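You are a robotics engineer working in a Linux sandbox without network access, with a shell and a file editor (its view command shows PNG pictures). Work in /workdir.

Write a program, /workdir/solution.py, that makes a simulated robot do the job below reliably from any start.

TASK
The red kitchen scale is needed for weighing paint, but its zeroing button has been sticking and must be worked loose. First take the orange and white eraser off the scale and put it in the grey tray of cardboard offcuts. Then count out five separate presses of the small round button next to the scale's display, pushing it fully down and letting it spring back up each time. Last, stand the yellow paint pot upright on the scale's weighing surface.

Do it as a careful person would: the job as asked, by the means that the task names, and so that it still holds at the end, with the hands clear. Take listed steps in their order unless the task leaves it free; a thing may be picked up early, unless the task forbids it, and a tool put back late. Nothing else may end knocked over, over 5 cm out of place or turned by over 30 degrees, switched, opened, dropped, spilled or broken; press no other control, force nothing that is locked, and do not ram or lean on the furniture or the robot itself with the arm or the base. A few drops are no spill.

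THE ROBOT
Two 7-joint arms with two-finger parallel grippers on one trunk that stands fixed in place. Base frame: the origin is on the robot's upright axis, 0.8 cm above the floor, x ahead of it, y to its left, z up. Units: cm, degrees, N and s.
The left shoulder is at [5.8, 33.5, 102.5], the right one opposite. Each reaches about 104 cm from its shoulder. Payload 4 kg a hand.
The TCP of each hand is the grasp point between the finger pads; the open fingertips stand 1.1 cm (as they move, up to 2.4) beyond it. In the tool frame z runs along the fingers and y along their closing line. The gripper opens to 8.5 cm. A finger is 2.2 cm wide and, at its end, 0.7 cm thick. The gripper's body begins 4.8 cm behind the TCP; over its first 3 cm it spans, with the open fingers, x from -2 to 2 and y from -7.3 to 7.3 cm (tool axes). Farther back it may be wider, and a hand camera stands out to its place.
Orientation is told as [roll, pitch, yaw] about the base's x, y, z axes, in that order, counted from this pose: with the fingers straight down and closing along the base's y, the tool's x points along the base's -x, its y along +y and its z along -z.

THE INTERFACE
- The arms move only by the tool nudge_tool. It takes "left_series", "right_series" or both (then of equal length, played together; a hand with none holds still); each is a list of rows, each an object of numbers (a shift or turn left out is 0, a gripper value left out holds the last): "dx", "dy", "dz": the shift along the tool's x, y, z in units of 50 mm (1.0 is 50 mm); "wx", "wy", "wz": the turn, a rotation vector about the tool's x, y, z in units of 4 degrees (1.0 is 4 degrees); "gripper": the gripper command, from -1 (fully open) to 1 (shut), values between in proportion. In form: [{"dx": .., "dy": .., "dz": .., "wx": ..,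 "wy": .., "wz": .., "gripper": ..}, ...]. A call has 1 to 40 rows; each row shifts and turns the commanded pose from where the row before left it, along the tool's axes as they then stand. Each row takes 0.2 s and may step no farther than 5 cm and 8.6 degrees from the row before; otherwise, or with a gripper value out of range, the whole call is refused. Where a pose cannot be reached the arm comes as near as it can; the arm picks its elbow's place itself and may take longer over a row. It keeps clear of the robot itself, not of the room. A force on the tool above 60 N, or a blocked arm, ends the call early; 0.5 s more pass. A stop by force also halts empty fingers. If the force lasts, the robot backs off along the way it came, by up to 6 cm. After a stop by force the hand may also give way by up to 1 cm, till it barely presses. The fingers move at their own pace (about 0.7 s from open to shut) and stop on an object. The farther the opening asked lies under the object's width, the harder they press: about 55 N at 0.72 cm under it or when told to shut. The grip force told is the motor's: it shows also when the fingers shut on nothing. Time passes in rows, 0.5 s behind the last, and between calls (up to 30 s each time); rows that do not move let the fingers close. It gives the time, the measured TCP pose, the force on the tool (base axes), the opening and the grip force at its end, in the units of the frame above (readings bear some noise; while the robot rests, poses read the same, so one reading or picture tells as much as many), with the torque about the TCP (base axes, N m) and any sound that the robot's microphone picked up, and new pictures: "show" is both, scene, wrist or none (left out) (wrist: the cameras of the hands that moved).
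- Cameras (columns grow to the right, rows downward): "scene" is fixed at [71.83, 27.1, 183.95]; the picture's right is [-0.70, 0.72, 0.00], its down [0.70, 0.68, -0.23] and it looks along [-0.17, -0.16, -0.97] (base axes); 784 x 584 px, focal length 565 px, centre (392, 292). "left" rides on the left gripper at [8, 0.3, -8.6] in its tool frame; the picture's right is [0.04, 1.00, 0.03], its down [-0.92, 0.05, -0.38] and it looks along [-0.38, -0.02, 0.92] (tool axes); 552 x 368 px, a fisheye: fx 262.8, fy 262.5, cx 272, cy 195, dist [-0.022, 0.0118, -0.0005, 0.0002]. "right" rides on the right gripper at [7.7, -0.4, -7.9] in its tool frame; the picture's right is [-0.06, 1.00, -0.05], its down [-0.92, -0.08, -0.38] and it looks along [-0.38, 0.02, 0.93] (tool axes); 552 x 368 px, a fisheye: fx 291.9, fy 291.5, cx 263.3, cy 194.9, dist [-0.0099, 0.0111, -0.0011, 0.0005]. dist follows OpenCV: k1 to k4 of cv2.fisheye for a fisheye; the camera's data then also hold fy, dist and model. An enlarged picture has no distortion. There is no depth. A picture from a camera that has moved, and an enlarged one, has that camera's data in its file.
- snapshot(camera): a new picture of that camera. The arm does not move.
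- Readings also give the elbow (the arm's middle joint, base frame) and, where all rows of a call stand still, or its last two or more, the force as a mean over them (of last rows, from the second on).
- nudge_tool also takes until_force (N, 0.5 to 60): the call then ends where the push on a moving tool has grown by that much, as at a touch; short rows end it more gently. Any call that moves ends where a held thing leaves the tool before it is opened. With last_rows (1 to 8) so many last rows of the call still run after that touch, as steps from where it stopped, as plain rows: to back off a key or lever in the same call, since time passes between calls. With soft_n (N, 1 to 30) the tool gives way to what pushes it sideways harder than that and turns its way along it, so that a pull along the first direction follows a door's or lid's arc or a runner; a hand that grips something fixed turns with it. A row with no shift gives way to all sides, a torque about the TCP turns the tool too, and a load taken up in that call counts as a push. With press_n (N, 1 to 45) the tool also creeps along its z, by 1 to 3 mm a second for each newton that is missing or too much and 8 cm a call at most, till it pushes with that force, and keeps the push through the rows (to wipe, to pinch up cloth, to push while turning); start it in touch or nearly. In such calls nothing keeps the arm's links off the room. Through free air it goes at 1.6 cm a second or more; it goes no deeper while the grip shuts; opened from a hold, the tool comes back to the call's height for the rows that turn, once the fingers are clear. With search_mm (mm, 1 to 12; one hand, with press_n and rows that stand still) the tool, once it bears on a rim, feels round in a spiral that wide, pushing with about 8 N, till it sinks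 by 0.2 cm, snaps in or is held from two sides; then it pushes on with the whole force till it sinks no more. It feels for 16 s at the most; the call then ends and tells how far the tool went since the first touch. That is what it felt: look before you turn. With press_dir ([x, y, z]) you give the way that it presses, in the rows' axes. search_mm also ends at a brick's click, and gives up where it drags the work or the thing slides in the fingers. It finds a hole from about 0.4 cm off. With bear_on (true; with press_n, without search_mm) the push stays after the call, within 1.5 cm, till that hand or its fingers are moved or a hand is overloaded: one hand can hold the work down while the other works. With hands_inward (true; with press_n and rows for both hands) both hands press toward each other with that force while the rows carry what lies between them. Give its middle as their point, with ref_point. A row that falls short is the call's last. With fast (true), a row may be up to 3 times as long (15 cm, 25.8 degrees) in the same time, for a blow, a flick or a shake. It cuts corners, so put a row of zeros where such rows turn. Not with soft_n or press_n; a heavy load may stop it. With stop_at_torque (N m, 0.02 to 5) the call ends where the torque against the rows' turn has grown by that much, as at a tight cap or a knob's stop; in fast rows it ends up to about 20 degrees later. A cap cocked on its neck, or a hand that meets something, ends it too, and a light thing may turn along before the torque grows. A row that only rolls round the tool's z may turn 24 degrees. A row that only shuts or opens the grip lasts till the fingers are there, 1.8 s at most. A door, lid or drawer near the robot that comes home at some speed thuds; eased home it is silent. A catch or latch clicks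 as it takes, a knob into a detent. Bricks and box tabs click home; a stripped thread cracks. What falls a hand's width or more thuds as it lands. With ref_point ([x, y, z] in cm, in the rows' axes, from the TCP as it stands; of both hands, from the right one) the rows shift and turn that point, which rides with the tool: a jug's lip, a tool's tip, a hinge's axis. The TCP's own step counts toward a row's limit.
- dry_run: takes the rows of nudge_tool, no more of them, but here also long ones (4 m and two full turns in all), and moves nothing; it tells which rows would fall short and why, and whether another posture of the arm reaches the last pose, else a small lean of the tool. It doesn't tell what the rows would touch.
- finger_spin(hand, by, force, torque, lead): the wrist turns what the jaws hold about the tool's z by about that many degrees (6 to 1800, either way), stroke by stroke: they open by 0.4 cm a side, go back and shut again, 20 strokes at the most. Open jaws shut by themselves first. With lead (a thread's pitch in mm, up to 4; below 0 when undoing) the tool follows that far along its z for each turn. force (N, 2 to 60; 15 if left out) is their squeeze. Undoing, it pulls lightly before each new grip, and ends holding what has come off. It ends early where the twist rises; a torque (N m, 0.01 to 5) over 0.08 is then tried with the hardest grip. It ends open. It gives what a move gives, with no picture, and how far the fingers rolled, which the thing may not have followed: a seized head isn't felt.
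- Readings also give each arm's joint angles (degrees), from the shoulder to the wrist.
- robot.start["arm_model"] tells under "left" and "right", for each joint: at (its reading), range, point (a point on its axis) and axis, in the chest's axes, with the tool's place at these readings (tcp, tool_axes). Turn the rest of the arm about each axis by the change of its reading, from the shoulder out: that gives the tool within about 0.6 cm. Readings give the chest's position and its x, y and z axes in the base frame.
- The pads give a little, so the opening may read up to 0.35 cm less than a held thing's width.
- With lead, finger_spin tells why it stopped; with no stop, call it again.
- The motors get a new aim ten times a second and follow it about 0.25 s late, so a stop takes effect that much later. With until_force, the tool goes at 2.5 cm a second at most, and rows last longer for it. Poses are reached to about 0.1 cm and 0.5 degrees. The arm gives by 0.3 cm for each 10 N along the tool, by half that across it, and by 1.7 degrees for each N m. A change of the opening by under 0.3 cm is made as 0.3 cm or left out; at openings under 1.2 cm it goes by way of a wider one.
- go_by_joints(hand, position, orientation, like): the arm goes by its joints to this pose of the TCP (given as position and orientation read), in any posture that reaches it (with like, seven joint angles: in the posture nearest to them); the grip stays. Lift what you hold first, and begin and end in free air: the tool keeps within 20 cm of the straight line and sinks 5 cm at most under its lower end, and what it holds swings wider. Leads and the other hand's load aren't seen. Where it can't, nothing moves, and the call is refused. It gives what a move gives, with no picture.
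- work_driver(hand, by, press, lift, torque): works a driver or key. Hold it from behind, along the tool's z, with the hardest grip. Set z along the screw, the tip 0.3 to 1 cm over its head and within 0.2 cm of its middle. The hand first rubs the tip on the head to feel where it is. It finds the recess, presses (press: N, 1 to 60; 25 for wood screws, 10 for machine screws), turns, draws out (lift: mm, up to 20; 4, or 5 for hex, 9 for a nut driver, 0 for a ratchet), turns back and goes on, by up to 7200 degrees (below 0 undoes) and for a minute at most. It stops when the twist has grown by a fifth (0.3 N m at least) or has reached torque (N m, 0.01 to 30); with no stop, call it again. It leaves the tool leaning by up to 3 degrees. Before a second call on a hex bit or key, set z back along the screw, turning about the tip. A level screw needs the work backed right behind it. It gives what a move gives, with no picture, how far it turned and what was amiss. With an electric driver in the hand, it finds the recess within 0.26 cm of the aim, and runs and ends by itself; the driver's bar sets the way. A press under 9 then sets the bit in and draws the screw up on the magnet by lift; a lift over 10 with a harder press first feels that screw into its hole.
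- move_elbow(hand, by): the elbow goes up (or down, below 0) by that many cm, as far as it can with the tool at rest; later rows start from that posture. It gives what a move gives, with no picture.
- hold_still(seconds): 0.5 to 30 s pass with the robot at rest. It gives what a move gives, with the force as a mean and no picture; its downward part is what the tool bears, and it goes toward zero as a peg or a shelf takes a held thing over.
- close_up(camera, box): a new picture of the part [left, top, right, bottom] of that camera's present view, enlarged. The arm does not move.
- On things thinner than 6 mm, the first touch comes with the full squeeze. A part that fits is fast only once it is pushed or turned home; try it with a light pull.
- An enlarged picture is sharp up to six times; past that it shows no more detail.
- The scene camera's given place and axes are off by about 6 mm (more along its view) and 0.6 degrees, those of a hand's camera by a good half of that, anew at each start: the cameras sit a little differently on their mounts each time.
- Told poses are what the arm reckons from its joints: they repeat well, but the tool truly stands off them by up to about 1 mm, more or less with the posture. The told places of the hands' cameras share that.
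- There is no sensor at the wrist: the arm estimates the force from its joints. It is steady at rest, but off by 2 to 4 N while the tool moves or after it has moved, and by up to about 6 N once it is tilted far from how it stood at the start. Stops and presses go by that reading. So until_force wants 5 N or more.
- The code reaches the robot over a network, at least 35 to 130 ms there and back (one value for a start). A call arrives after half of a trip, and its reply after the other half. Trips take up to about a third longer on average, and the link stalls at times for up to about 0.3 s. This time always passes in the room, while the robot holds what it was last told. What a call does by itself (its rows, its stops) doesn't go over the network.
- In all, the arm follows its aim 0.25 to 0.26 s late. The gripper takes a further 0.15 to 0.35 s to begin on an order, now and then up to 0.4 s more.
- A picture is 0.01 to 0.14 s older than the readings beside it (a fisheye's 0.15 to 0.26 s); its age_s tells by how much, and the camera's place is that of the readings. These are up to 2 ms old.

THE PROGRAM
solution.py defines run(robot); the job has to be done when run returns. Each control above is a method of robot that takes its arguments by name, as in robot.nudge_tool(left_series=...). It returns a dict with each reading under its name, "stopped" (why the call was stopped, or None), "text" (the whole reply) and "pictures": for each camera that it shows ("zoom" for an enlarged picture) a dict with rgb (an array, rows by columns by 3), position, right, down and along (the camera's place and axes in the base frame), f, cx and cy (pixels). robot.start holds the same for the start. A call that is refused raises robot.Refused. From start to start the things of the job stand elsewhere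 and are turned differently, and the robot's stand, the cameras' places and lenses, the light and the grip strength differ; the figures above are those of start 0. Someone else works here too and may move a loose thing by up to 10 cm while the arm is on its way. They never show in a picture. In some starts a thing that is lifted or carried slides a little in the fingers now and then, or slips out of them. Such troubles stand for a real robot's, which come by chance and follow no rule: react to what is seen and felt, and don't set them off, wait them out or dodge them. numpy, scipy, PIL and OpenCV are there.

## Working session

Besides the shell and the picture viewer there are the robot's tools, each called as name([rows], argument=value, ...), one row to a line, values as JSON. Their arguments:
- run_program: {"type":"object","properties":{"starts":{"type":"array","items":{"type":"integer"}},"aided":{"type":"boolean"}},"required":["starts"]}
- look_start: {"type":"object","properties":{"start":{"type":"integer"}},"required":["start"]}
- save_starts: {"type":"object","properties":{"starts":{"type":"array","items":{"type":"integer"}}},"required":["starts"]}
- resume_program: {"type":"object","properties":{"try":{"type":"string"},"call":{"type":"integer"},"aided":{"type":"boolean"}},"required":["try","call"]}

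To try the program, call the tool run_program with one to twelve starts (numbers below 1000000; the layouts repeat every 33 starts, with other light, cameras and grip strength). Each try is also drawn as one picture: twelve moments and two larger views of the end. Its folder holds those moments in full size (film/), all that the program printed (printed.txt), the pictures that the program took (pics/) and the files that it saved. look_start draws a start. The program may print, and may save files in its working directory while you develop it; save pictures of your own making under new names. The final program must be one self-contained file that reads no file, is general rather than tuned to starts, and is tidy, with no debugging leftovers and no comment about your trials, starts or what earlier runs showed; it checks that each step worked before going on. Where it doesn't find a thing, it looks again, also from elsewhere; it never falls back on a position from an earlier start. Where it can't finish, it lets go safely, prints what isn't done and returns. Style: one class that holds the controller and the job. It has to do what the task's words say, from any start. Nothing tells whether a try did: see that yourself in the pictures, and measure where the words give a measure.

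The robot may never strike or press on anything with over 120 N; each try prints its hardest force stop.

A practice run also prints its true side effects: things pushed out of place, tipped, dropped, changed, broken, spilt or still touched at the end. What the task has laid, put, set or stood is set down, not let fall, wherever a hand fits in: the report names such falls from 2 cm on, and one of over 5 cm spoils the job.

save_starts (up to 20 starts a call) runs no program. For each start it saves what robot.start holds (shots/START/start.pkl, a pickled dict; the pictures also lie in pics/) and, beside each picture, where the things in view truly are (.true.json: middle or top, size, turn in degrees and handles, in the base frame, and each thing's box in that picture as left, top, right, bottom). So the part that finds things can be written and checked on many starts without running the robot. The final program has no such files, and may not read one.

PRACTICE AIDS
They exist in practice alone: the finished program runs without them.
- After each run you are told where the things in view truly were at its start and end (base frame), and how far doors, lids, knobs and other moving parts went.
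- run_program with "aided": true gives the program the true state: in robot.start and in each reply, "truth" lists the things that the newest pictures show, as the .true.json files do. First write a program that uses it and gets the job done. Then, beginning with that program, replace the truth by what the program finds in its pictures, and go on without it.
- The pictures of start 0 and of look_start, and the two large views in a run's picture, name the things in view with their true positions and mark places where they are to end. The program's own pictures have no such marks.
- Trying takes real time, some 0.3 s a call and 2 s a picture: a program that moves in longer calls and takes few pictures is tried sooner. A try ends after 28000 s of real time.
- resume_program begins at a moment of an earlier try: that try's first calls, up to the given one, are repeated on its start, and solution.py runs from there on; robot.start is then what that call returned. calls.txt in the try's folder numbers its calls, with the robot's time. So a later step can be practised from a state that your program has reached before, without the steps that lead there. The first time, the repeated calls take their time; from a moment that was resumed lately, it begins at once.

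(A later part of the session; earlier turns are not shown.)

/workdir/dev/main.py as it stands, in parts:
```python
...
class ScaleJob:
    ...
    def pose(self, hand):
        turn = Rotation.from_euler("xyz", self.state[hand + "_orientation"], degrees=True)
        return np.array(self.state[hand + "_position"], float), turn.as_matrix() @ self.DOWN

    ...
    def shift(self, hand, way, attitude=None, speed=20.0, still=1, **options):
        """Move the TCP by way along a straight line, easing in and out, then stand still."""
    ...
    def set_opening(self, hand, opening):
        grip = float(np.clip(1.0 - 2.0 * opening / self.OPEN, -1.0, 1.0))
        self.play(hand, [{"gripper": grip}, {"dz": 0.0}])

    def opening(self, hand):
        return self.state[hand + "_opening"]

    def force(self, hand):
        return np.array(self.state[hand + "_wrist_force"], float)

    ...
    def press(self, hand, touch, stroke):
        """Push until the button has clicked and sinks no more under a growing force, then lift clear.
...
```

run_program(starts=[1001,2417,3560,4803,5129,6774,7342,8915,9486,10250,11873,12698])

```text
start 1001: the program ran to its end; ended at 205 s after 124 calls; force stops 0; side effects: none; picture: runs/017_start1001/film.png
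truly, at the start (base frame, cm): eraser middle [64.5, -5.8, 82.8], turned 84.0 degrees; offcut tray top [71.9, 26.8, 80.7], turned 118.0 degrees; kitchen scale tare button middle [57.4, -11.2, 82.3], slid to -0.0 (shut 0.0, open 0.2); yellow paint pot middle [64.2, -29.0, 83.5], turned -101.0 degrees; kitchen scale pan top [67.4, -4.0, 82.2], turned -82.0 degrees; yellow paint lid middle [64.2, -29.0, 86.3], turned -101.0 degrees; kitchen scale middle [65.5, -4.2, 81.3], turned -82.0 degrees
truly, at the end (base frame, cm): eraser middle [71.6, 26.6, 81.7], turned 174.0 degrees; offcut tray top [71.9, 26.8, 80.7], turned 118.0 degrees; kitchen scale tare button middle [57.4, -11.2, 82.3], slid to -0.0 (shut 0.0, open 0.2); yellow paint pot middle [67.7, -3.8, 85.3], turned -80.0 degrees; kitchen scale pan top [67.4, -4.0, 82.2], turned -82.0 degrees; cardboard offcut middle [71.9, 31.4, 80.9], turned 117.0 degrees; offcut tray middle [71.9, 26.8, 82.4], turned 118.0 degrees; cardboard offcut middle [73.9, 27.7, 80.9], turned 108.0 degrees; cardboard offcut middle [71.8, 22.2, 80.9], turned 114.0 degrees
truly, parts that move: kitchen scale tare button slides from 0 (shut) to 2 (open) mm: -0 at the start, -0 to 2.1 on the way, -0 at the end; open box crank turns from 0 (shut) to 360 (open) degrees: -0 at the start, -0 to -0 on the way, -0 at the end; cardboard paddle slides from -7 (shut) to 1 (open) mm: -0.1 at the start, -0.1 to -0.1 on the way, -0.1 at the end; coin tipper turns from 0 (shut) to 62 (open) degrees: -0 at the start, -0 to -0 on the way, -0 at the end; coin bank drawer slides from 0 (shut) to 86 (open) mm: 0 at the start, 0 to 0 on the way, 0 at the end; coin bank crank turns from 0 (shut) to 360 (open) degrees: -0 at the start, -0 to -0 on the way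, -0 at the end
Done: put the eraser in the tray
Done: press the button five times
Done: stand the paint pot on the scale

start 2417: the program ran to its end; ended at 197 s after 116 calls; force stops 0; side effects: none; picture: runs/017_start2417/film.png
truly, at the start (base frame, cm): eraser middle [72.3, 7.1, 83.0], turned 48.0 degrees; offcut tray top [74.6, 49.1, 80.9], turned 164.0 degrees; kitchen scale tare button middle [64.7, -1.4, 82.5], slid to -0.0 (shut 0.0, open 0.2); yellow paint pot middle [73.7, -24.5, 83.7], turned -86.0 degrees; kitchen scale pan top [77.0, 0.7, 82.4], turned -108.0 degrees
truly, at the end (base frame, cm): eraser middle [74.7, 49.5, 81.9], turned 37.0 degrees; offcut tray top [74.6, 49.1, 80.9], turned 164.0 degrees; kitchen scale tare button middle [64.7, -1.4, 82.5], slid to -0.0 (shut 0.0, open 0.2); yellow paint pot middle [77.0, 0.9, 85.6], turned -68.0 degrees; kitchen scale pan top [77.0, 0.7, 82.4], turned -108.0 degrees; cardboard offcut middle [73.8, 47.0, 81.1], turned 166.0 degrees; cardboard offcut middle [71.3, 52.4, 81.1], turned 163.0 degrees; offcut tray middle [74.6, 49.1, 82.6], turned 164.0 degrees; cardboard offcut middle [75.4, 51.2, 81.1], turned 154.0 degrees; cardboard offcut middle [77.9, 45.8, 81.1], turned 160.0 degrees
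truly, parts that move: kitchen scale tare button slides from 0 (shut) to 2 (open) mm: -0 at the start, -0 to 2.1 on the way, -0 at the end; open box crank turns from 0 (shut) to 360 (open) degrees: -0 at the start, -0 to -0 on the way, -0 at the end; cardboard paddle slides from -7 (shut) to 1 (open) mm: -0.1 at the start, -0.1 to -0.1 on the way, -0.1 at the end; coin bank drawer slides from 0 (shut) to 87 (open) mm: 0 at the start, 0 to 0 on the way, 0 at the end; coin bank crank turns from 0 (shut) to 360 (open) degrees: -0 at the start, -0 to -0 on the way, -0 at the end
Done: put the eraser in the tray
Done: press the button five times
Done: stand the paint pot on the scale

start 3560: the program ran to its end; ended at 160 s after 96 calls; force stops 0; side effects: none; picture: runs/017_start3560/film.png
truly, at the start (base frame, cm): eraser middle [62.6, 5.8, 83.6], turned 98.0 degrees; offcut tray top [66.1, 31.1, 81.5], turned -35.0 degrees; kitchen scale tare button middle [56.4, -7.4, 83.1], slid to -0.0 (shut 0.0, open 0.2); yellow paint pot middle [64.5, -26.2, 84.3], turned -89.0 degrees; kitchen scale pan top [66.0, 0.8, 83.0], turned -77.0 degrees; yellow paint lid middle [64.5, -26.2, 87.2], turned -89.0 degrees; cardboard offcut middle [61.1, 31.8, 81.7], turned -47.0 degrees; cardboard offcut middle [64.7, 29.3, 81.7], turned -44.0 degrees; offcut tray middle [66.1, 31.1, 83.2], turned -35.0 degrees; cardboard offcut middle [64.0, 35.3, 81.7], turned -39.0 degrees; cardboard offcut middle [68.2, 26.9, 81.7], turned -36.0 degrees; cardboard offcut middle [67.6, 32.8, 81.7], turned -32.0 degrees; kitchen scale middle [64.1, 0.4, 82.0], turned -77.0 degrees
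truly, at the end (base frame, cm): eraser middle [66.5, 31.1, 82.5], turned -165.0 degrees; offcut tray top [66.1, 31.1, 81.5], turned -35.0 degrees; kitchen scale tare button middle [56.4, -7.4, 83.1], slid to -0.0 (shut 0.0, open 0.2); yellow paint pot middle [65.8, 0.8, 86.2], turned -67.0 degrees; kitchen scale pan top [66.0, 0.8, 83.0], turned -77.0 degrees; cardboard offcut middle [61.1, 31.8, 81.7], turned -47.0 degrees; cardboard offcut middle [64.0, 35.3, 81.7], turned -39.0 degrees; offcut tray middle [66.1, 31.1, 83.2], turned -35.0 degrees; cardboard offcut middle [64.7, 29.3, 81.7], turned -44.0 degrees; cardboard offcut middle [67.6, 32.8, 81.7], turned -32.0 degrees; cardboard offcut middle [68.2, 26.9, 81.7], turned -36.0 degrees; glue tip cap middle [75.3, -37.3, 81.6], turned 77.0 degrees; cardboard top panel middle [82.7, 29.3, 81.2], turned -82.0 degrees
truly, parts that move: kitchen scale tare button slides from 0 (shut) to 2 (open) mm: -0 at the start, -0 to 2.2 on the way, -0 at the end; open box crank turns from 0 (shut) to 360 (open) degrees: -0 at the start, -0 to -0 on the way, -0 at the end; cardboard paddle slides from -7 (shut) to 1 (open) mm: -0.1 at the start, -0.1 to -0.1 on the way, -0.1 at the end; coin bank drawer slides from 0 (shut) to 88 (open) mm: 0 at the start, 0 to 0 on the way, 0 at the end
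Done: put the eraser in the tray
Done: press the button five times
Done: stand the paint pot on the scale

start 4803: the program ran to its end; ended at 160 s after 94 calls; force stops 1, the hardest at 60 N; side effects: none; picture: runs/017_start4803/film.png
truly, at the start (base frame, cm): eraser middle [55.8, -0.7, 75.9], turned -34.0 degrees; offcut tray top [55.9, 42.0, 74.0], turned 21.0 degrees; kitchen scale tare button middle [50.2, -6.0, 75.5], slid to -0.0 (shut 0.0, open 0.2); yellow paint pot middle [58.5, -22.1, 76.5], turned -69.0 degrees; kitchen scale pan top [60.5, -1.3, 75.4], turned -93.0 degrees; yellow paint lid middle [58.5, -22.1, 79.2], turned -69.0 degrees; cardboard offcut middle [52.9, 38.7, 74.2], turned 9.0 degrees; kitchen scale middle [58.8, -1.2, 74.5], turned -93.0 degrees; glue tip cap middle [74.1, -27.4, 74.1], turned 137.0 degrees; cardboard offcut middle [51.8, 42.6, 74.2], turned 17.0 degrees; cardboard offcut middle [56.5, 40.1, 74.2], turned 12.0 degrees; offcut tray middle [55.9, 42.0, 75.6], turned 21.0 degrees; cardboard offcut middle [55.4, 44.0, 74.2], turned 24.0 degrees; cardboard offcut middle [60.1, 41.5, 74.2], turned 20.0 degrees
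truly, at the end (base frame, cm): eraser middle [56.1, 41.4, 74.9], turned -68.0 degrees; offcut tray top [55.9, 42.0, 74.0], turned 21.0 degrees; kitchen scale tare button middle [50.3, -6.0, 75.5], slid to -0.0 (shut 0.0, open 0.2); yellow paint pot middle [60.2, -1.2, 78.3], turned -50.0 degrees; kitchen scale pan top [60.6, -1.2, 75.4], turned -93.0 degrees; cardboard offcut middle [52.9, 38.7, 74.2], turned 9.0 degrees; offcut tray middle [55.9, 42.0, 75.6], turned 21.0 degrees; cardboard offcut middle [51.8, 42.6, 74.2], turned 17.0 degrees; cardboard offcut middle [55.4, 44.0, 74.2], turned 24.0 degrees; cardboard offcut middle [60.1, 41.5, 74.2], turned 20.0 degrees; glue tip cap middle [74.1, -27.4, 74.1], turned 137.0 degrees; coin tipper middle [86.8, -41.7, 83.2], turned to -0.0 degrees (shut 0.0, open 62.0); cardboard top panel middle [78.4, 28.4, 73.8], turned -51.0 degrees; coin middle [76.4, -49.7, 73.7], turned -120.0 degrees; coin middle [72.5, -56.6, 73.7], turned 50.0 degrees
truly, parts that move: kitchen scale tare button slides from 0 (shut) to 2 (open) mm: -0 at the start, -0 to 1.9 on the way, -0 at the end; coin tipper turns from 0 (shut) to 62 (open) degrees: -0 at the start, -0 to -0 on the way, -0 at the end; open box crank turns from 0 (shut) to 360 (open) degrees: -0 at the start, -0 to -0 on the way, -0 at the end; cardboard paddle slides from -6 (shut) to 1 (open) mm: -0.1 at the start, -0.1 to -0.1 on the way, -0.1 at the end; coin bank drawer slides from 0 (shut) to 79 (open) mm: 0 at the start, 0 to 0 on the way, 0 at the end
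Done: put the eraser in the tray
Done: press the button five times
Done: stand the paint pot on the scale

start 5129: the program ran to its end; ended at 173 s after 98 calls; force stops 0; side effects: none; picture: runs/017_start5129/film.png
truly, at the start (base frame, cm): eraser middle [67.8, 9.7, 84.4], turned -76.0 degrees; offcut tray top [64.0, 37.6, 82.3], turned -148.0 degrees; kitchen scale tare button middle [63.7, 0.0, 83.9], slid to -0.0 (shut 0.0, open 0.2); yellow paint pot middle [72.3, -17.5, 85.1], turned -70.0 degrees; kitchen scale pan top [72.3, 9.2, 83.8], turned -71.0 degrees; cardboard offcut middle [59.3, 37.4, 82.5], turned -149.0 degrees; offcut tray middle [64.0, 37.6, 84.0], turned -148.0 degrees; cardboard offcut middle [65.0, 35.6, 82.5], turned -146.0 degrees; cardboard offcut middle [63.0, 39.6, 82.5], turned -157.0 degrees; kitchen scale middle [70.5, 8.6, 82.9], turned -71.0 degrees
truly, at the end (base frame, cm): eraser middle [64.4, 37.8, 83.3], turned -20.0 degrees; offcut tray top [64.0, 37.6, 82.3], turned -148.0 degrees; kitchen scale tare button middle [63.7, 0.0, 83.9], slid to -0.0 (shut 0.0, open 0.2); yellow paint pot middle [72.6, 9.4, 87.0], turned -51.0 degrees; kitchen scale pan top [72.3, 9.2, 83.8], turned -71.0 degrees; cardboard offcut middle [59.3, 37.4, 82.5], turned -149.0 degrees; offcut tray middle [64.0, 37.6, 84.0], turned -148.0 degrees; cardboard offcut middle [63.0, 39.7, 82.5], turned -157.0 degrees; cardboard offcut middle [65.0, 35.6, 82.5], turned -146.0 degrees; cardboard offcut middle [66.6, 41.9, 82.5], turned -160.0 degrees; cardboard offcut middle [68.6, 37.9, 82.5], turned -152.0 degrees; yellow paint lid middle [72.6, 9.4, 90.0], turned -51.0 degrees
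truly, parts that move: kitchen scale tare button slides from 0 (shut) to 2 (open) mm: -0 at the start, -0 to 2.1 on the way, -0 at the end; open box crank turns from 0 (shut) to 360 (open) degrees: -0 at the start, -0 to -0 on the way, -0 at the end; cardboard paddle slides from -7 (shut) to 1 (open) mm: -0.1 at the start, -0.1 to -0.1 on the way, -0.1 at the end; coin bank drawer slides from 0 (shut) to 88 (open) mm: 0 at the start, 0 to 0 on the way, 0 at the end; push rod slides from -1 (shut) to 26 (open) mm: -0.1 at the start, -0.1 to -0.1 on the way, -0.1 at the end; coin bank crank turns from 0 (shut) to 360 (open) degrees: -0 at the start, -0 to -0 on the way, -0 at the end
Done: put the eraser in the tray
Done: press the button five times
Done: stand the paint pot on the scale

start 6774: the program ran to its end; ended at 171 s after 98 calls; force stops 0; side effects: none; picture: runs/017_start6774/film.png
truly, at the start (base frame, cm): eraser middle [68.7, -2.7, 83.7], turned 142.0 degrees; offcut tray top [64.1, 29.0, 81.5], turned 151.0 degrees; kitchen scale tare button middle [60.6, 0.6, 83.1], slid to -0.0 (shut 0.0, open 0.2); yellow paint pot middle [70.1, -21.7, 84.3], turned -73.0 degrees; kitchen scale pan top [72.8, 3.7, 83.0], turned -104.0 degrees; cardboard offcut middle [62.8, 27.1, 81.7], turned 153.0 degrees; offcut tray middle [64.1, 29.0, 83.2], turned 151.0 degrees; cardboard offcut middle [61.6, 32.9, 81.7], turned 150.0 degrees; cardboard offcut middle [65.3, 30.9, 81.7], turned 142.0 degrees; cardboard offcut middle [66.6, 25.0, 81.7], turned 147.0 degrees; cardboard offcut middle [69.1, 28.8, 81.7], turned 139.0 degrees; yellow paint lid middle [70.1, -21.7, 87.3], turned -73.0 degrees; kitchen scale middle [70.9, 4.1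, 82.1], turned -104.0 degrees; cardboard top panel middle [83.6, 28.8, 81.3], turned -67.0 degrees
truly, at the end (base frame, cm): eraser middle [64.2, 29.2, 82.5], turned -124.0 degrees; offcut tray top [64.1, 29.0, 81.5], turned 151.0 degrees; kitchen scale tare button middle [60.6, 0.6, 83.1], slid to -0.0 (shut 0.0, open 0.2); yellow paint pot middle [73.0, 3.7, 86.2], turned -54.0 degrees; kitchen scale pan top [72.8, 3.7, 83.0], turned -104.0 degrees; cardboard offcut middle [61.6, 32.9, 81.7], turned 150.0 degrees; offcut tray middle [64.1, 29.0, 83.2], turned 151.0 degrees; cardboard offcut middle [62.8, 27.1, 81.7], turned 153.0 degrees; cardboard offcut middle [66.6, 25.0, 81.7], turned 147.0 degrees; cardboard offcut middle [69.1, 28.8, 81.7], turned 139.0 degrees; glue tip cap middle [81.2, -36.7, 81.6], turned 71.0 degrees; instant glue bottle middle [83.4, -29.0, 86.6], turned -84.0 degrees
truly, parts that move: kitchen scale tare button slides from 0 (shut) to 2 (open) mm: -0 at the start, -0 to 2.1 on the way, -0 at the end; open box crank turns from 0 (shut) to 360 (open) degrees: -0 at the start, -0 to -0 on the way, -0 at the end; cardboard paddle slides from -7 (shut) to 1 (open) mm: -0.1 at the start, -0.1 to -0.1 on the way, -0.1 at the end; coin bank drawer slides from 0 (shut) to 88 (open) mm: 0 at the start, 0 to 0 on the way, 0 at the end
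Done: put the eraser in the tray
Done: press the button five times
Done: stand the paint pot on the scale

start 7342: the program ran to its end; ended at 199 s after 116 calls; force stops 0; side effects: none; picture: runs/017_start7342/film.png
truly, at the start (base frame, cm): eraser middle [57.8, 4.9, 80.8], turned 8.0 degrees; offcut tray top [61.0, 40.5, 78.7], turned -32.0 degrees; kitchen scale tare button middle [53.3, -2.3, 80.3], slid to -0.0 (shut 0.0, open 0.2); yellow paint pot middle [64.6, -20.6, 81.4], turned -71.0 degrees; kitchen scale pan top [63.6, 4.3, 80.2], turned -85.0 degrees; yellow paint lid middle [64.6, -20.6, 84.3], turned -71.0 degrees; kitchen scale middle [61.7, 4.1, 79.2], turned -85.0 degrees; cardboard offcut middle [56.2, 41.1, 78.9], turned -44.0 degrees; cardboard offcut middle [59.7, 38.8, 78.9], turned -42.0 degrees; offcut tray middle [61.0, 40.5, 80.4], turned -32.0 degrees; cardboard offcut middle [63.2, 36.6, 78.9], turned -34.0 degrees; cardboard offcut middle [58.8, 44.5, 78.9], turned -36.0 degrees; cardboard offcut middle [62.4, 42.3, 78.9], turned -30.0 degrees
truly, at the end (base frame, cm): eraser middle [61.3, 40.6, 79.7], turned 19.0 degrees; offcut tray top [61.0, 40.5, 78.7], turned -32.0 degrees; kitchen scale tare button middle [53.3, -2.3, 80.3], slid to -0.0 (shut 0.0, open 0.2); yellow paint pot middle [63.2, 4.5, 83.3], turned -49.0 degrees; kitchen scale pan top [63.6, 4.3, 80.2], turned -85.0 degrees; cardboard offcut middle [56.2, 41.1, 78.9], turned -44.0 degrees; offcut tray middle [61.0, 40.5, 80.4], turned -32.0 degrees; cardboard offcut middle [59.7, 38.8, 78.9], turned -42.0 degrees; cardboard offcut middle [58.8, 44.5, 78.9], turned -36.0 degrees; cardboard offcut middle [63.2, 36.6, 78.9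], turned -34.0 degrees; cardboard offcut middle [62.4, 42.3, 78.9], turned -30.0 degrees; yellow paint lid middle [63.2, 4.5, 86.2], turned -49.0 degrees; cardboard top panel middle [81.3, 36.0, 78.5], turned -95.0 degrees
truly, parts that move: kitchen scale tare button slides from 0 (shut) to 2 (open) mm: -0 at the start, -0 to 2.1 on the way, -0 at the end; coin tipper turns from 0 (shut) to 62 (open) degrees: -0 at the start, -0 to -0 on the way, -0 at the end; push rod slides from -1 (shut) to 25 (open) mm: -0.1 at the start, -0.1 to -0.1 on the way, -0.1 at the end; cardboard paddle slides from -6 (shut) to 1 (open) mm: -0.1 at the start, -0.1 to -0.1 on the way, -0.1 at the end; coin bank drawer slides from 0 (shut) to 86 (open) mm: 0 at the start, 0 to 0 on the way, 0 at the end
Done: put the eraser in the tray
Done: press the button five times
Done: stand the paint pot on the scale

start 8915: the program ran to its end; ended at 158 s after 94 calls; force stops 0; side effects: none; picture: runs/017_start8915/film.png
truly, at the start (base frame, cm): eraser middle [69.7, -2.8, 80.1], turned 40.0 degrees; offcut tray top [62.1, 39.1, 78.0], turned -124.0 degrees; kitchen scale tare button middle [53.6, -9.7, 79.6], slid to -0.0 (shut 0.0, open 0.2); yellow paint pot middle [58.3, -27.6, 80.7], turned -100.0 degrees; kitchen scale pan top [63.2, -2.4, 79.5], turned -81.0 degrees; yellow paint lid middle [58.3, -27.6, 83.5], turned -100.0 degrees; cardboard offcut middle [58.1, 37.0, 78.2], turned -125.0 degrees; kitchen scale middle [61.4, -2.7, 78.5], turned -81.0 degrees
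truly, at the end (base frame, cm): eraser middle [62.2, 39.5, 79.0], turned 60.0 degrees; offcut tray top [62.1, 39.1, 78.0], turned -124.0 degrees; kitchen scale tare button middle [53.6, -9.7, 79.6], slid to -0.0 (shut 0.0, open 0.2); yellow paint pot middle [62.8, -2.4, 82.5], turned -77.0 degrees; kitchen scale pan top [63.2, -2.4, 79.5], turned -81.0 degrees; cardboard offcut middle [58.1, 37.0, 78.2], turned -125.0 degrees; offcut tray middle [62.1, 39.1, 79.7], turned -124.0 degrees; cardboard offcut middle [60.4, 40.5, 78.2], turned -133.0 degrees; cardboard offcut middle [63.7, 37.8, 78.2], turned -121.0 degrees; cardboard offcut middle [62.7, 43.9, 78.2], turned -135.0 degrees; cardboard offcut middle [66.0, 41.2, 78.2], turned -128.0 degrees
truly, parts that move: kitchen scale tare button slides from 0 (shut) to 2 (open) mm: -0 at the start, -0 to 2.1 on the way, -0 at the end; cardboard paddle slides from -6 (shut) to 1 (open) mm: -0.1 at the start, -0.1 to -0.1 on the way, -0.1 at the end; open box crank turns from 0 (shut) to 360 (open) degrees: -0 at the start, -0 to -0 on the way, -0 at the end; coin bank drawer slides from 0 (shut) to 84 (open) mm: 0 at the start, 0 to 0 on the way, 0 at the end
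Done: put the eraser in the tray
Done: press the button five times
Done: stand the paint pot on the scale

start 9486: the program ran to its end; ended at 187 s after 99 calls; force stops 0; side effects: none; picture: runs/017_start9486/film.png
truly, at the start (base frame, cm): eraser middle [77.6, -11.5, 72.7], turned 72.0 degrees; offcut tray top [75.0, 18.6, 70.9], turned -74.0 degrees; kitchen scale tare button middle [66.4, -7.3, 72.2], slid to -0.0 (shut 0.0, open 0.2); yellow paint pot middle [73.5, -26.9, 73.3], turned -115.0 degrees; kitchen scale pan top [77.3, -6.3, 72.2], turned -112.0 degrees; yellow paint lid middle [73.5, -26.9, 75.8], turned -115.0 degrees; glue tip cap middle [76.1, -37.3, 70.9], turned 108.0 degrees; instant glue bottle middle [83.6, -35.6, 75.3], turned -88.0 degrees; coin middle [76.1, -52.1, 70.6], turned -27.0 degrees
truly, at the end (base frame, cm): eraser middle [74.3, 18.1, 71.7], turned 32.0 degrees; offcut tray top [75.0, 18.6, 70.9], turned -74.0 degrees; kitchen scale tare button middle [66.4, -7.3, 72.2], slid to -0.0 (shut 0.0, open 0.2); yellow paint pot middle [77.0, -6.1, 74.9], turned -99.0 degrees; kitchen scale pan top [77.3, -6.3, 72.2], turned -112.0 degrees; glue tip cap middle [76.1, -37.3, 70.9], turned 108.0 degrees; cardboard offcut middle [72.1, 21.8, 71.0], turned -86.0 degrees
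truly, parts that move: kitchen scale tare button slides from 0 (shut) to 2 (open) mm: -0 at the start, -0 to 1.9 on the way, -0 at the end; open box crank turns from 0 (shut) to 360 (open) degrees: -0 at the start, -0 to -0 on the way, -0 at the end; cardboard paddle slides from -6 (shut) to 1 (open) mm: -0.1 at the start, -0.1 to -0.1 on the way, -0.1 at the end; coin tipper turns from 0 (shut) to 62 (open) degrees: -0 at the start, -0 to -0 on the way, -0 at the end; push rod slides from 0 (shut) to 22 (open) mm: -0.1 at the start, -0.1 to -0.1 on the way, -0.1 at the end; coin bank drawer slides from 0 (shut) to 76 (open) mm: 0 at the start, 0 to 0 on the way, 0 at the end
Done: put the eraser in the tray
Done: press the button five times
Done: stand the paint pot on the scale

start 10250: the program ran to its end; ended at 176 s after 106 calls; force stops 0; side effects: none; picture: runs/017_start10250/film.png
truly, at the start (base frame, cm): eraser middle [58.1, -2.1, 72.1], turned -97.0 degrees; offcut tray top [69.4, 19.9, 70.3], turned 161.0 degrees; kitchen scale tare button middle [53.0, -5.1, 71.7], slid to -0.0 (shut 0.0, open 0.2); yellow paint pot middle [58.1, -21.9, 72.7], turned -91.0 degrees; kitchen scale pan top [62.4, 0.3, 71.6], turned -88.0 degrees; yellow paint lid middle [58.1, -21.9, 75.3], turned -91.0 degrees; cardboard offcut middle [66.7, 22.9, 70.5], turned 160.0 degrees; offcut tray middle [69.4, 19.9, 71.8], turned 161.0 degrees; cardboard offcut middle [68.6, 18.1, 70.5], turned 163.0 degrees; cardboard offcut middle [70.2, 21.6, 70.5], turned 151.0 degrees; cardboard offcut middle [72.1, 16.9, 70.5], turned 157.0 degrees; cardboard offcut middle [73.7, 20.4, 70.5], turned 149.0 degrees; kitchen scale middle [60.8, 0.3, 70.8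], turned -88.0 degrees; instant glue bottle middle [79.7, -21.0, 74.7], turned -59.0 degrees; glue tip cap middle [78.9, -32.1, 70.4], turned 117.0 degrees; cardboard strip middle [80.5, -4.5, 78.7], turned -40.0 degrees
truly, at the end (base frame, cm): eraser middle [69.5, 20.6, 71.2], turned 72.0 degrees; offcut tray top [69.4, 19.9, 70.3], turned 161.0 degrees; kitchen scale tare button middle [53.1, -5.0, 71.7], slid to -0.0 (shut 0.0, open 0.2); yellow paint pot middle [61.9, 0.8, 74.4], turned -73.0 degrees; kitchen scale pan top [62.5, 0.4, 71.6], turned -88.0 degrees; cardboard offcut middle [66.7, 22.9, 70.5], turned 160.0 degrees; offcut tray middle [69.4, 19.9, 71.8], turned 161.0 degrees; cardboard offcut middle [70.2, 21.7, 70.5], turned 152.0 degrees; cardboard offcut middle [68.6, 18.1, 70.5], turned 163.0 degrees; coin middle [73.5, -48.5, 70.0], turned 61.0 degrees; cardboard offcut middle [73.7, 20.4, 70.5], turned 149.0 degrees; glue tip cap middle [78.9, -32.1, 70.4], turned 117.0 degrees; cardboard offcut middle [72.1, 16.9, 70.5], turned 157.0 degrees; coin tipper middle [87.0, -41.4, 79.2], turned to -0.0 degrees (shut 0.0, open 62.0); instant glue bottle middle [79.7, -21.0, 74.7], turned -59.0 degrees; cardboard coin bank middle [85.2, -40.0, 74.8], turned -128.0 degrees
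truly, parts that move: kitchen scale tare button slides from 0 (shut) to 2 (open) mm: -0 at the start, -0 to 1.8 on the way, -0 at the end; coin tipper turns from 0 (shut) to 62 (open) degrees: -0 at the start, -0 to -0 on the way, -0 at the end; cardboard paddle slides from -6 (shut) to 1 (open) mm: -0.1 at the start, -0.1 to -0.1 on the way, -0.1 at the end; open box crank turns from 0 (shut) to 360 (open) degrees: -0 at the start, -0 to -0 on the way, -0 at the end; coin bank drawer slides from 0 (shut) to 76 (open) mm: 0 at the start, 0 to 0 on the way, 0 at the end
Done: put the eraser in the tray
Done: press the button five times
Done: stand the paint pot on the scale

start 11873: the program ran to its end; ended at 160 s after 98 calls; force stops 0; side effects: none; picture: runs/017_start11873/film.png
truly, at the start (base frame, cm): eraser middle [68.3, -7.9, 75.7], turned -39.0 degrees; offcut tray top [60.6, 12.5, 73.8], turned 20.0 degrees; kitchen scale tare button middle [55.5, -13.0, 75.3], slid to -0.0 (shut 0.0, open 0.2); yellow paint pot middle [62.0, -30.6, 76.3], turned -104.0 degrees; kitchen scale pan top [65.0, -6.8, 75.2], turned -85.0 degrees; yellow paint lid middle [62.0, -30.6, 79.0], turned -104.0 degrees; cardboard offcut middle [56.4, 13.2, 74.0], turned 16.0 degrees; offcut tray middle [60.6, 12.5, 75.4], turned 20.0 degrees; cardboard offcut middle [60.0, 14.5, 74.0], turned 23.0 degrees; cardboard offcut middle [57.5, 9.2, 74.0], turned 9.0 degrees; cardboard offcut middle [61.1, 10.6, 74.0], turned 11.0 degrees; cardboard offcut middle [64.7, 11.9, 74.0], turned 19.0 degrees; glue tip cap middle [77.4, -33.5, 73.9], turned 56.0 degrees; kitchen scale middle [63.3, -7.0, 74.3], turned -85.0 degrees; instant glue bottle middle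 [83.7, -26.1, 78.4], turned -127.0 degrees; coin tipper middle [88.6, -45.5, 83.1], turned to -0.0 degrees (shut 0.0, open 62.0)
truly, at the end (base frame, cm): eraser middle [60.6, 11.9, 74.7], turned -69.0 degrees; offcut tray top [60.6, 12.5, 73.8], turned 20.0 degrees; kitchen scale tare button middle [55.5, -13.0, 75.3], slid to -0.0 (shut 0.0, open 0.2); yellow paint pot middle [64.5, -6.8, 78.1], turned -81.0 degrees; kitchen scale pan top [65.1, -6.8, 75.2], turned -85.0 degrees; cardboard offcut middle [60.0, 14.5, 74.0], turned 23.0 degrees; cardboard offcut middle [56.4, 13.2, 74.0], turned 16.0 degrees; offcut tray middle [60.6, 12.5, 75.4], turned 20.0 degrees; glue tip cap middle [77.4, -33.5, 73.9], turned 56.0 degrees; yellow paint lid middle [64.5, -6.8, 80.7], turned -81.0 degrees; cardboard offcut middle [61.1, 10.6, 74.0], turned 11.0 degrees; cardboard offcut middle [57.5, 9.2, 74.0], turned 9.0 degrees; cardboard offcut middle [64.7, 11.9, 74.0], turned 19.0 degrees; kitchen scale middle [63.3, -7.0, 74.3], turned -85.0 degrees; coin tipper middle [88.6, -45.5, 83.1], turned to -0.0 degrees (shut 0.0, open 62.0); instant glue bottle middle [83.7, -26.1, 78.4], turned -127.0 degrees
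truly, parts that move: kitchen scale tare button slides from 0 (shut) to 2 (open) mm: -0 at the start, -0 to 1.9 on the way, -0 at the end; coin tipper turns from 0 (shut) to 62 (open) degrees: -0 at the start, -0 to -0 on the way, -0 at the end; open box crank turns from 0 (shut) to 360 (open) degrees: -0 at the start, -0 to -0 on the way, -0 at the end; cardboard paddle slides from -6 (shut) to 1 (open) mm: -0.1 at the start, -0.1 to -0.1 on the way, -0.1 at the end; coin bank crank turns from 0 (shut) to 360 (open) degrees: -0 at the start, -0 to -0 on the way, -0 at the end; coin bank drawer slides from 0 (shut) to 79 (open) mm: 0 at the start, 0 to 0 on the way, 0 at the end
Done: put the eraser in the tray
Done: press the button five times
Done: stand the paint pot on the scale

start 12698: the program ran to its end; ended at 152 s after 94 calls; force stops 0; side effects: none; picture: runs/017_start12698/film.png
truly, at the start (base frame, cm): eraser middle [68.3, -7.9, 75.7], turned -39.0 degrees; offcut tray top [60.6, 12.5, 73.8], turned 20.0 degrees; kitchen scale tare button middle [55.5, -13.0, 75.3], slid to -0.0 (shut 0.0, open 0.2); yellow paint pot middle [62.0, -30.6, 76.3], turned -104.0 degrees; kitchen scale pan top [65.0, -6.8, 75.2], turned -85.0 degrees; yellow paint lid middle [62.0, -30.6, 79.0], turned -104.0 degrees; cardboard offcut middle [56.4, 13.2, 74.0], turned 16.0 degrees; offcut tray middle [60.6, 12.5, 75.4], turned 20.0 degrees; cardboard offcut middle [60.0, 14.5, 74.0], turned 23.0 degrees; cardboard offcut middle [57.5, 9.2, 74.0], turned 9.0 degrees; cardboard offcut middle [61.1, 10.6, 74.0], turned 11.0 degrees; cardboard offcut middle [64.7, 11.9, 74.0], turned 19.0 degrees; kitchen scale middle [63.3, -7.0, 74.3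], turned -85.0 degrees; glue tip cap middle [77.4, -33.5, 73.9], turned 56.0 degrees; instant glue bottle middle [83.7, -26.1, 78.4], turned -127.0 degrees; cardboard strip middle [83.2, -7.3, 82.6], turned -99.0 degrees
truly, at the end (base frame, cm): eraser middle [60.7, 12.2, 74.7], turned -69.0 degrees; offcut tray top [60.6, 12.5, 73.8], turned 20.0 degrees; kitchen scale tare button middle [55.5, -13.0, 75.3], slid to -0.0 (shut 0.0, open 0.2); yellow paint pot middle [64.7, -6.7, 78.1], turned -82.0 degrees; kitchen scale pan top [65.1, -6.8, 75.2], turned -85.0 degrees; cardboard offcut middle [60.0, 14.5, 74.0], turned 23.0 degrees; cardboard offcut middle [56.4, 13.2, 74.0], turned 16.0 degrees; offcut tray middle [60.6, 12.5, 75.4], turned 20.0 degrees; glue tip cap middle [77.4, -33.5, 73.9], turned 56.0 degrees; yellow paint lid middle [64.7, -6.7, 80.7], turned -82.0 degrees; cardboard offcut middle [61.1, 10.6, 74.0], turned 11.0 degrees; cardboard offcut middle [57.5, 9.2, 74.0], turned 9.0 degrees; cardboard offcut middle [64.7, 11.9, 74.0], turned 19.0 degrees; coin tipper middle [88.6, -45.5, 83.1], turned to -0.0 degrees (shut 0.0, open 62.0); kitchen scale middle [63.3, -7.0, 74.3], turned -85.0 degrees; instant glue bottle middle [83.7, -26.1, 78.4], turned -127.0 degrees
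truly, parts that move: kitchen scale tare button slides from 0 (shut) to 2 (open) mm: -0 at the start, -0 to 1.9 on the way, -0 at the end; coin tipper turns from 0 (shut) to 62 (open) degrees: -0 at the start, -0 to -0 on the way, -0 at the end; open box crank turns from 0 (shut) to 360 (open) degrees: -0 at the start, -0 to -0 on the way, -0 at the end; cardboard paddle slides from -6 (shut) to 1 (open) mm: -0.1 at the start, -0.1 to -0.1 on the way, -0.1 at the end; coin bank crank turns from 0 (shut) to 360 (open) degrees: -0 at the start, -0 to -0 on the way, -0 at the end; coin bank drawer slides from 0 (shut) to 79 (open) mm: 0 at the start, 0 to 0 on the way, 0 at the end
Done: put the eraser in the tray
Done: press the button five times
Done: stand the paint pot on the scale
```

```bash
cd /workdir && cp solution.py dev/final_v17.py && sed -n 34,74p runs/017_start4803/calls.txt | tr '\n' ';'; echo; ls runs/017_start4803/film | tr '\n' ' '; echo; grep -n -B8 -A3 '60 N\|above' runs/011_start11/log.txt | sed 's/, /,/g' | cut -c1-260
```

```text
34 55.7 s nudge_tool;35 59.1 s nudge_tool;36 59.2 s snapshot;37 61.6 s nudge_tool;38 63.1 s nudge_tool;39 64.9 s nudge_tool;40 65.0 s snapshot;41 67.4 s nudge_tool;42 69.6 s nudge_tool;43 71.0 s nudge_tool;44 72.3 s nudge_tool;45 73.7 s nudge_tool;46 75.1 s nudge_tool;47 76.5 s nudge_tool;48 77.9 s nudge_tool;49 80.2 s nudge_tool;50 81.6 s nudge_tool;51 84.2 s nudge_tool;52 85.6 s nudge_tool;53 87.0 s nudge_tool;54 89.4 s nudge_tool;55 90.8 s nudge_tool;56 93.3 s nudge_tool;57 95.5 s nudge_tool;58 96.9 s nudge_tool;59 99.4 s nudge_tool;60 100.8 s nudge_tool;61 102.2 s nudge_tool;62 104.6 s nudge_tool;63 106.0 s nudge_tool;64 108.6 s nudge_tool;65 110.0 s nudge_tool;66 111.4 s nudge_tool;67 113.7 s nudge_tool;68 115.3 s nudge_tool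;69 117.3 s nudge_tool;70 119.5 s nudge_tool;71 119.6 s snapshot;72 121.6 s nudge_tool;73 121.7 s snapshot;74 122.8 s nudge_tool;
00_0s.png 01_9s.png 02_28s.png 03_43s.png 04_56s.png 05_67s.png 06_86s.png 07_97s.png 08_109s.png 09_122s.png 10_146s.png 11_160s.png 
78-57 93.9 r 11 [57.61,-11.44,84.58] [0,1,-157] F [-2.5,-0.6,17.4] o 0.0 78.5 j [8,47,-26,78,23,59,-16] heard: click
79-58 95.3 r 4 [57.63,-11.41,84.57] [0,1,-157] F [-1.7,-0.4,24.9] o 0.0 78.7 j [9,47,-26,78,23,59,-16]
80-59 97.6 r 9 [57.6,-11.52,85.69] [0,0,-157] F [0.0,0.5,0.0] o 0.0 67.2 j [8,47,-27,77,22,61,-15]
81-60 99.0 r 4 [57.6,-11.52,85.69] [0,0,-157] F [0.1,0.6,-0.2] o 0.0 67.6 j [8,47,-27,77,22,61,-15]
82-61 101.7 r 11 [57.63,-11.39,84.59] [0,1,-157] F [-3.2,-0.9,16.4] o 0.0 78.8 j [9,47,-26,78,22,59,-16] heard: click
83-62 103.1 r 4 [57.67,-11.36,84.58] [0,1,-157] F [-3.0,-1.0,25.3] o 0.0 78.3 j [9,47,-26,78,22,59,-16]
84-63 105.4 r 9 [57.62,-11.46,85.75] [0,0,-157] F [-0.4,0.4,0.3] o 0.0 67.3 j [9,47,-26,77,22,62,-15]
85-64 106.8 r 4 [57.62,-11.46,85.76] [0,0,-157] F [-0.2,0.7,0.3] o 0.0 67.5 j [9,47,-26,77,22,62,-15]
86:65 110.0 r 11 [57.76,-11.42,84.83] [0,1,-157] F [-0.2,1.9,4.4] o 0.0 77.9 j [9,47,-26,78,22,59,-16] heard: click stops so far: 1,the hardest at 60 N stopped in row 11 (right hand): the force on the tool passed its limit at 60 N (the readings are from after 
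87:66 112.4 r 9 [57.92,-11.43,87.13] [0,1,-157] F [-0.7,0.9,0.1] o 0.0 66.7 j [9,46,-26,76,21,62,-15] stops so far: 1,the hardest at 60 N
88:67 113.7 r 4 [57.91,-11.42,94.38] [0,1,-157] F [-0.9,0.6,-0.2] o 0.0 67.1 j [9,41,-27,70,19,72,-12] stops so far: 1,the hardest at 60 N
89:68 115.5 r 2 [57.9,-11.42,94.37] [0,1,-157] F [-1.2,0.6,-0.1] o 8.53 0.1 j [9,41,-27,70,19,72,-12] stops so far: 1,the hardest at 60 N
90:69 117.8 r 9 [60.84,-29.81,102.31] [0,12,-176] F [0.1,1.1,0.8] o 8.53 0.0 j [-12,28,-25,78,14,65,-10] stops so far: 1,the hardest at 60 N
91-70 snapshot {'camera': 'right'}
92-   > see_pot {xy=[64.2,-29.2] yaw=0 score=0.89 foot=80.39}
93-   > choose_pot_grip {hand=right lean=10 width=6.03 release=3.50 height=3.47 cost=0.00}
94:71 119.9 r 6 [64.29,-29.21,92.85] [0,10,-176] F [-0.4,0.2,1.5] o 8.53 0.0 j [-9,38,-22,79,17,56,-12] stops so far: 1,the hardest at 60 N
95-72 snapshot {'camera': 'right'}
96-   > see_pot {xy=[64.16,-29.4] yaw=0 score=0.89 foot=80.39}
97:73 121.0 r 2 [64.18,-29.33,89.35] [0,10,-176] F [-1.5,0.1,1.2] o 8.53 0.0 j [-8,40,-21,82,18,52,-13] stops so far: 1,the hardest at 60 N
98-74 snapshot {'camera': 'right'}
99-   > see_pot {xy=[64.12,-29.36] yaw=0 score=0.84 foot=80.39}
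100:75 124.5 r 14 [64.13,-29.35,83.84] [0,10,-176] F [-0.8,-0.1,0.1] o 8.53 0.0 j [-8,44,-20,85,21,44,-15] stops so far: 1,the hardest at 60 N
101-76 snapshot {'camera': 'right'}
102-   > see_pot {xy=[64.0,-29.32] yaw=0 score=0.66 foot=80.39}
103-   > has_moved False
104:77 126.9 r 2 [64.14,-29.34,83.88] [0,10,-176] F [-0.8,0.0,0.3] o 5.83 86.5 j [-8,44,-20,85,21,44,-15] stops so far: 1,the hardest at 60 N
105:78 128.7 r 6 [64.1,-29.39,87.74] [0,10,-176] F [0.4,-0.1,-2.1] o 5.83 86.3 j [-9,41,-21,83,19,49,-14] stops so far: 1,the hardest at 60 N
106:79 130.8 r 8 [64.45,-26.61,87.68] [0,10,-173] F [-1.2,-0.6,-1.1] o 5.83 86.6 j [-6,42,-22,82,20,50,-14] stops so far: 1,the hardest at 60 N
107:80 132.9 r 8 [64.89,-23.71,87.74] [0,10,-171] F [-0.8,0.6,-1.1] o 5.83 86.2 j [-3,43,-22,80,20,51,-14] stops so far: 1,the hardest at 60 N
108:81 135.1 r 8 [65.25,-20.97,87.75] [0,10,-169] F [-1.3,-0.3,-0.6] o 5.83 86.2 j [-1,44,-22,78,20,52,-14] stops so far: 1,the hardest at 60 N
109:82 137.2 r 8 [65.59,-18.19,87.7] [0,10,-166] F [-0.4,0.3,-0.3] o 5.83 86.4 j [2,45,-22,75,20,53,-14] stops so far: 1,the hardest at 60 N
110:83 139.4 r 8 [65.98,-15.41,87.77] [0,10,-164] F [-0.5,0.1,-1.1] o 5.83 86.5 j [5,46,-22,72,20,55,-14] stops so far: 1,the hardest at 60 N
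111:84 141.5 r 8 [66.39,-12.61,87.77] [0,10,-162] F [-0.6,0.9,-1.6] o 5.83 86.6 j [8,48,-23,69,21,56,-14] stops so far: 1,the hardest at 60 N
112:85 143.7 r 8 [66.77,-9.76,87.75] [0,10,-160] F [-0.6,0.8,-0.1] o 5.83 87.0 j [10,50,-23,66,21,58,-13] stops so far: 1,the hardest at 60 N
113:86 145.8 r 8 [67.13,-7.06,87.77] [0,10,-157] F [-0.2,0.8,-0.4] o 5.83 86.7 j [12,51,-23,62,21,60,-12] stops so far: 1,the hardest at 60 N
114:87 148.0 r 8 [67.46,-4.26,87.7] [0,10,-155] F [-1.2,0.0,-0.8] o 5.83 86.5 j [15,54,-25,58,23,62,-12] stops so far: 1,the hardest at 60 N
115-88 snapshot {'camera': 'left'}
116-   > see_scale {xy=[65.11,-3.8] yaw=7.59 length=22.81 width=17.94 fill=0.82 score=0.72}
117:89 149.4 r 4 [67.44,-4.26,86.92] [0,10,-155] F [0.1,1.4,-0.6] o 5.83 86.4 j [15,54,-25,59,23,61,-12] stops so far: 1,the hardest at 60 N
118:90 152.6 r 15 [67.49,-4.23,85.79] [0,10,-155] F [-0.5,0.1,0.9] o 5.83 86.6 j [15,55,-24,59,24,60,-13] stops so far: 1,the hardest at 60 N stopped in row 13 (right hand): the force on the tool changed by as much as was asked; the commanded pose now lies on 
119-   > lower_to_touch 0.05
120:91 153.9 r 2 [67.49,-4.23,85.8] [0,10,-155] F [-0.1,0.6,0.1] o 8.47 0.0 j [15,55,-24,59,24,60,-13] stops so far: 1,the hardest at 60 N
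121:92 155.9 r 7 [67.45,-4.21,94.42] [0,10,-155] F [0.3,0.7,-0.9] o 8.47 0.1 j [16,51,-25,51,21,72,-10] stops so far: 1,the hardest at 60 N
122:93 157.6 r 6 [64.79,-5.45,102.28] [0,12,-155] F [-0.2,0.0,0.2] o 8.47 0.1 j [14,43,-26,53,19,76,-10] stops so far: 1,the hardest at 60 N
123-94 snapshot {'camera': 'right'}
124-   > see_pot {xy=[67.8,-4.4] yaw=0 score=0.90 foot=82.27}
125-   > see_scale {xy=[65.67,-4.37] yaw=7.99 length=23.36 width=17.94 fill=0.91 score=0.85}
126:95 161.2 r 13 [51.08,-37.04,113.57] [0,50,-128] F [-0.4,1.7,-2.3] o 8.47 0.0 j [-86,25,-70,96,-27,60,84] stops so far: 1,the hardest at 60 N
```

View /workdir/runs/017_start4803/film.png

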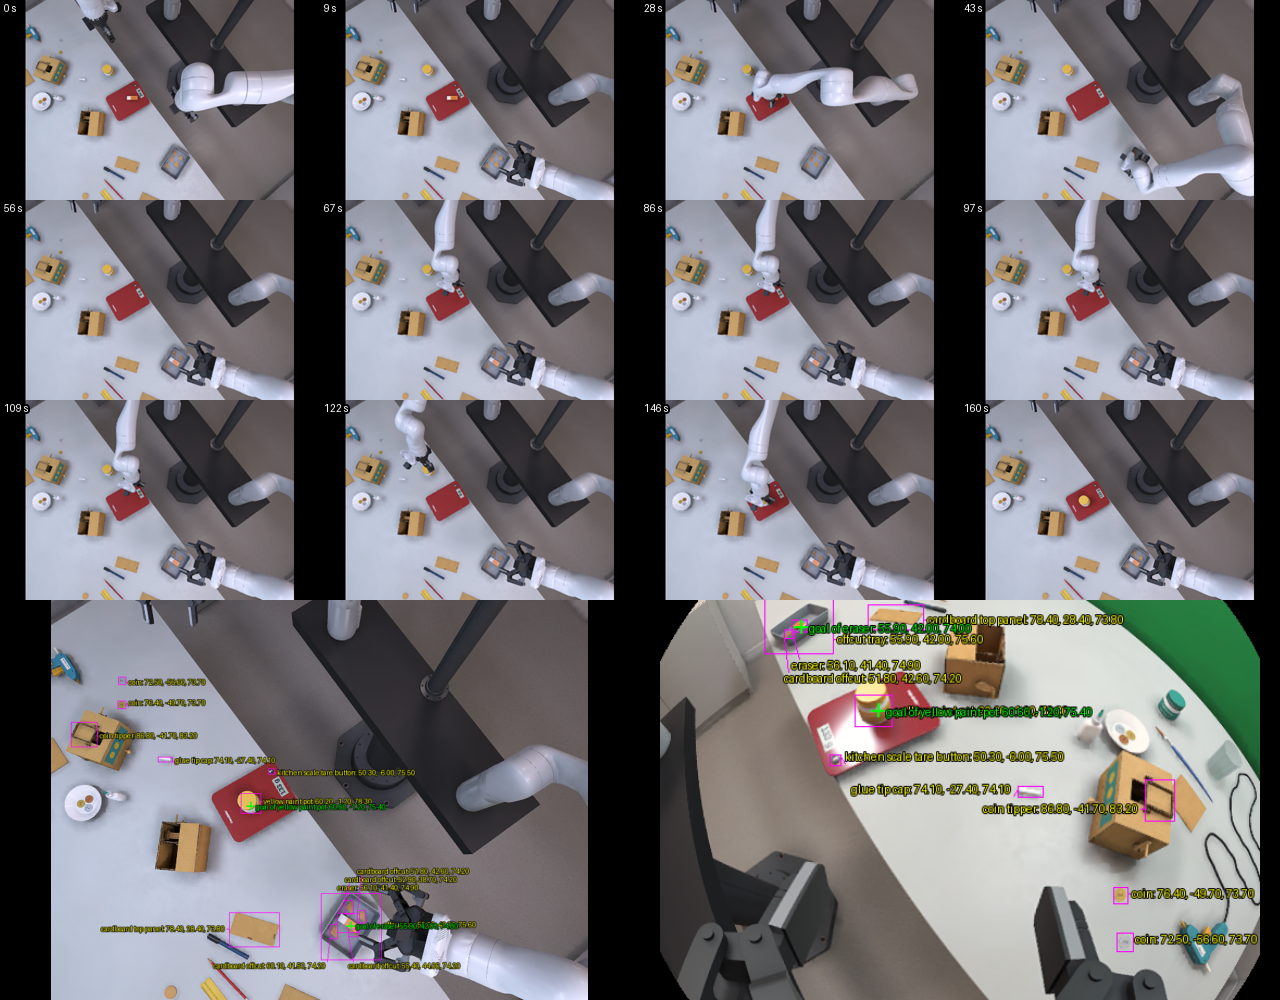

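```bash
cd /workdir && cat > dev/probe.py <<'E'


def run(robot):
    j=object.__new__(ScaleJob); j.robot=robot; j.state=dict(robot.start); j.parked=set(); j.clicks=0
    h='right'; touch=j.pose(h)[0]-0.8*j.UP; L=open('log.txt','w',buffering=1); ev=[]
    note=j.note
    def n2(r):
        note(r); ev.append((bool(r['stopped']),j.force(h)[2],r[h+'_finger_force']))
        print(r['time'],r[h+'_position'],r[h+'_wrist_force'],r[h+'_opening'],r[h+'_finger_force'],[l for l in r['text'].split('\n') if l.startswith(('heard','stopped'))],file=L); return r
    j.note=n2
    for op in (0.0,0.4,0.0,0.4):
        j.set_opening(h,op); print('opening',op,file=L); ev.clear(); c=j.clicks
        for k in range(20):
            j.press(h,touch,-(1.0+0.22*4)*j.UP)
        e=np.array(ev); print('opening',op,j.opening(h),'stops',int(e[:,0].sum()),'clicks',j.clicks-c,'calls',len(e),'Fmax',e[:,1].max(),'finger',e[:,2].min(),e[:,2].max())
    j.shift(h,5*j.UP)
E
cat dev/main.py dev/probe.py > solution.py
```

```text
(no output)
```

resume_program(try="017_start4803", call=55)

```text
start 4803: the program ran to its end; ended at 769 s after 403 calls; force stops 1, the hardest at 60 N; side effects: none; picture: runs/018_start4803/film.png
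truly, at the start (base frame, cm): eraser middle [55.8, -0.7, 75.9], turned -34.0 degrees; offcut tray top [55.9, 42.0, 74.0], turned 21.0 degrees; kitchen scale tare button middle [50.2, -6.0, 75.5], slid to -0.0 (shut 0.0, open 0.2); yellow paint pot middle [58.5, -22.1, 76.5], turned -69.0 degrees; kitchen scale pan top [60.5, -1.3, 75.4], turned -93.0 degrees; yellow paint lid middle [58.5, -22.1, 79.2], turned -69.0 degrees; cardboard offcut middle [52.9, 38.7, 74.2], turned 9.0 degrees; kitchen scale middle [58.8, -1.2, 74.5], turned -93.0 degrees; glue tip cap middle [74.1, -27.4, 74.1], turned 137.0 degrees; cardboard offcut middle [51.8, 42.6, 74.2], turned 17.0 degrees; cardboard offcut middle [56.5, 40.1, 74.2], turned 12.0 degrees; offcut tray middle [55.9, 42.0, 75.6], turned 21.0 degrees; cardboard offcut middle [55.4, 44.0, 74.2], turned 24.0 degrees; cardboard offcut middle [60.1, 41.5, 74.2], turned 20.0 degrees
truly, at the end (base frame, cm): eraser middle [56.1, 41.4, 74.9], turned -68.0 degrees; offcut tray top [55.9, 42.0, 74.0], turned 21.0 degrees; kitchen scale tare button middle [50.9, -5.4, 75.5], slid to -0.0 (shut 0.0, open 0.2); yellow paint pot middle [58.5, -22.1, 76.5], turned -69.0 degrees; kitchen scale pan top [61.3, -0.9, 75.4], turned -94.0 degrees; kitchen scale middle [59.6, -0.7, 74.5], turned -94.0 degrees; yellow paint lid middle [58.5, -22.1, 79.2], turned -69.0 degrees; cardboard strip middle [79.6, 0.9, 82.7], turned -127.0 degrees; open box crank middle [80.4, -5.1, 77.3], turned to -0.0 degrees (shut 0.0, open 360.0); open cardboard box middle [81.5, -0.6, 78.1], turned -129.0 degrees; cardboard paddle middle [82.6, -5.2, 80.1], slid to -0.01 (shut -0.6, open 0.1); glue tip cap middle [74.1, -27.4, 74.1], turned 137.0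 degrees; cardboard offcut middle [52.9, 38.7, 74.2], turned 9.0 degrees; offcut tray middle [55.9, 42.0, 75.6], turned 21.0 degrees; cardboard offcut middle [51.8, 42.6, 74.2], turned 17.0 degrees; cardboard offcut middle [56.5, 40.1, 74.2], turned 12.0 degrees
truly, parts that move: kitchen scale tare button slides from 0 (shut) to 2 (open) mm: -0 at the start, -0 to 1.9 on the way, -0 at the end; coin tipper turns from 0 (shut) to 62 (open) degrees: -0 at the start, -0 to -0 on the way, -0 at the end; open box crank turns from 0 (shut) to 360 (open) degrees: -0 at the start, -0 to -0 on the way, -0 at the end; cardboard paddle slides from -6 (shut) to 1 (open) mm: -0.1 at the start, -0.1 to -0.1 on the way, -0.1 at the end
opening 0.0 0.0 stops 1 clicks 20 calls 99 Fmax 41.5 finger 40.1 41.5
opening 0.4 0.4 stops 20 clicks 20 calls 100 Fmax 26.7 finger 0.0 41.6
opening 0.0 0.0 stops 0 clicks 20 calls 99 Fmax 27.7 finger 40.1 41.7
opening 0.4 0.33 stops 20 clicks 20 calls 100 Fmax 27.1 finger 0.0 41.7
```

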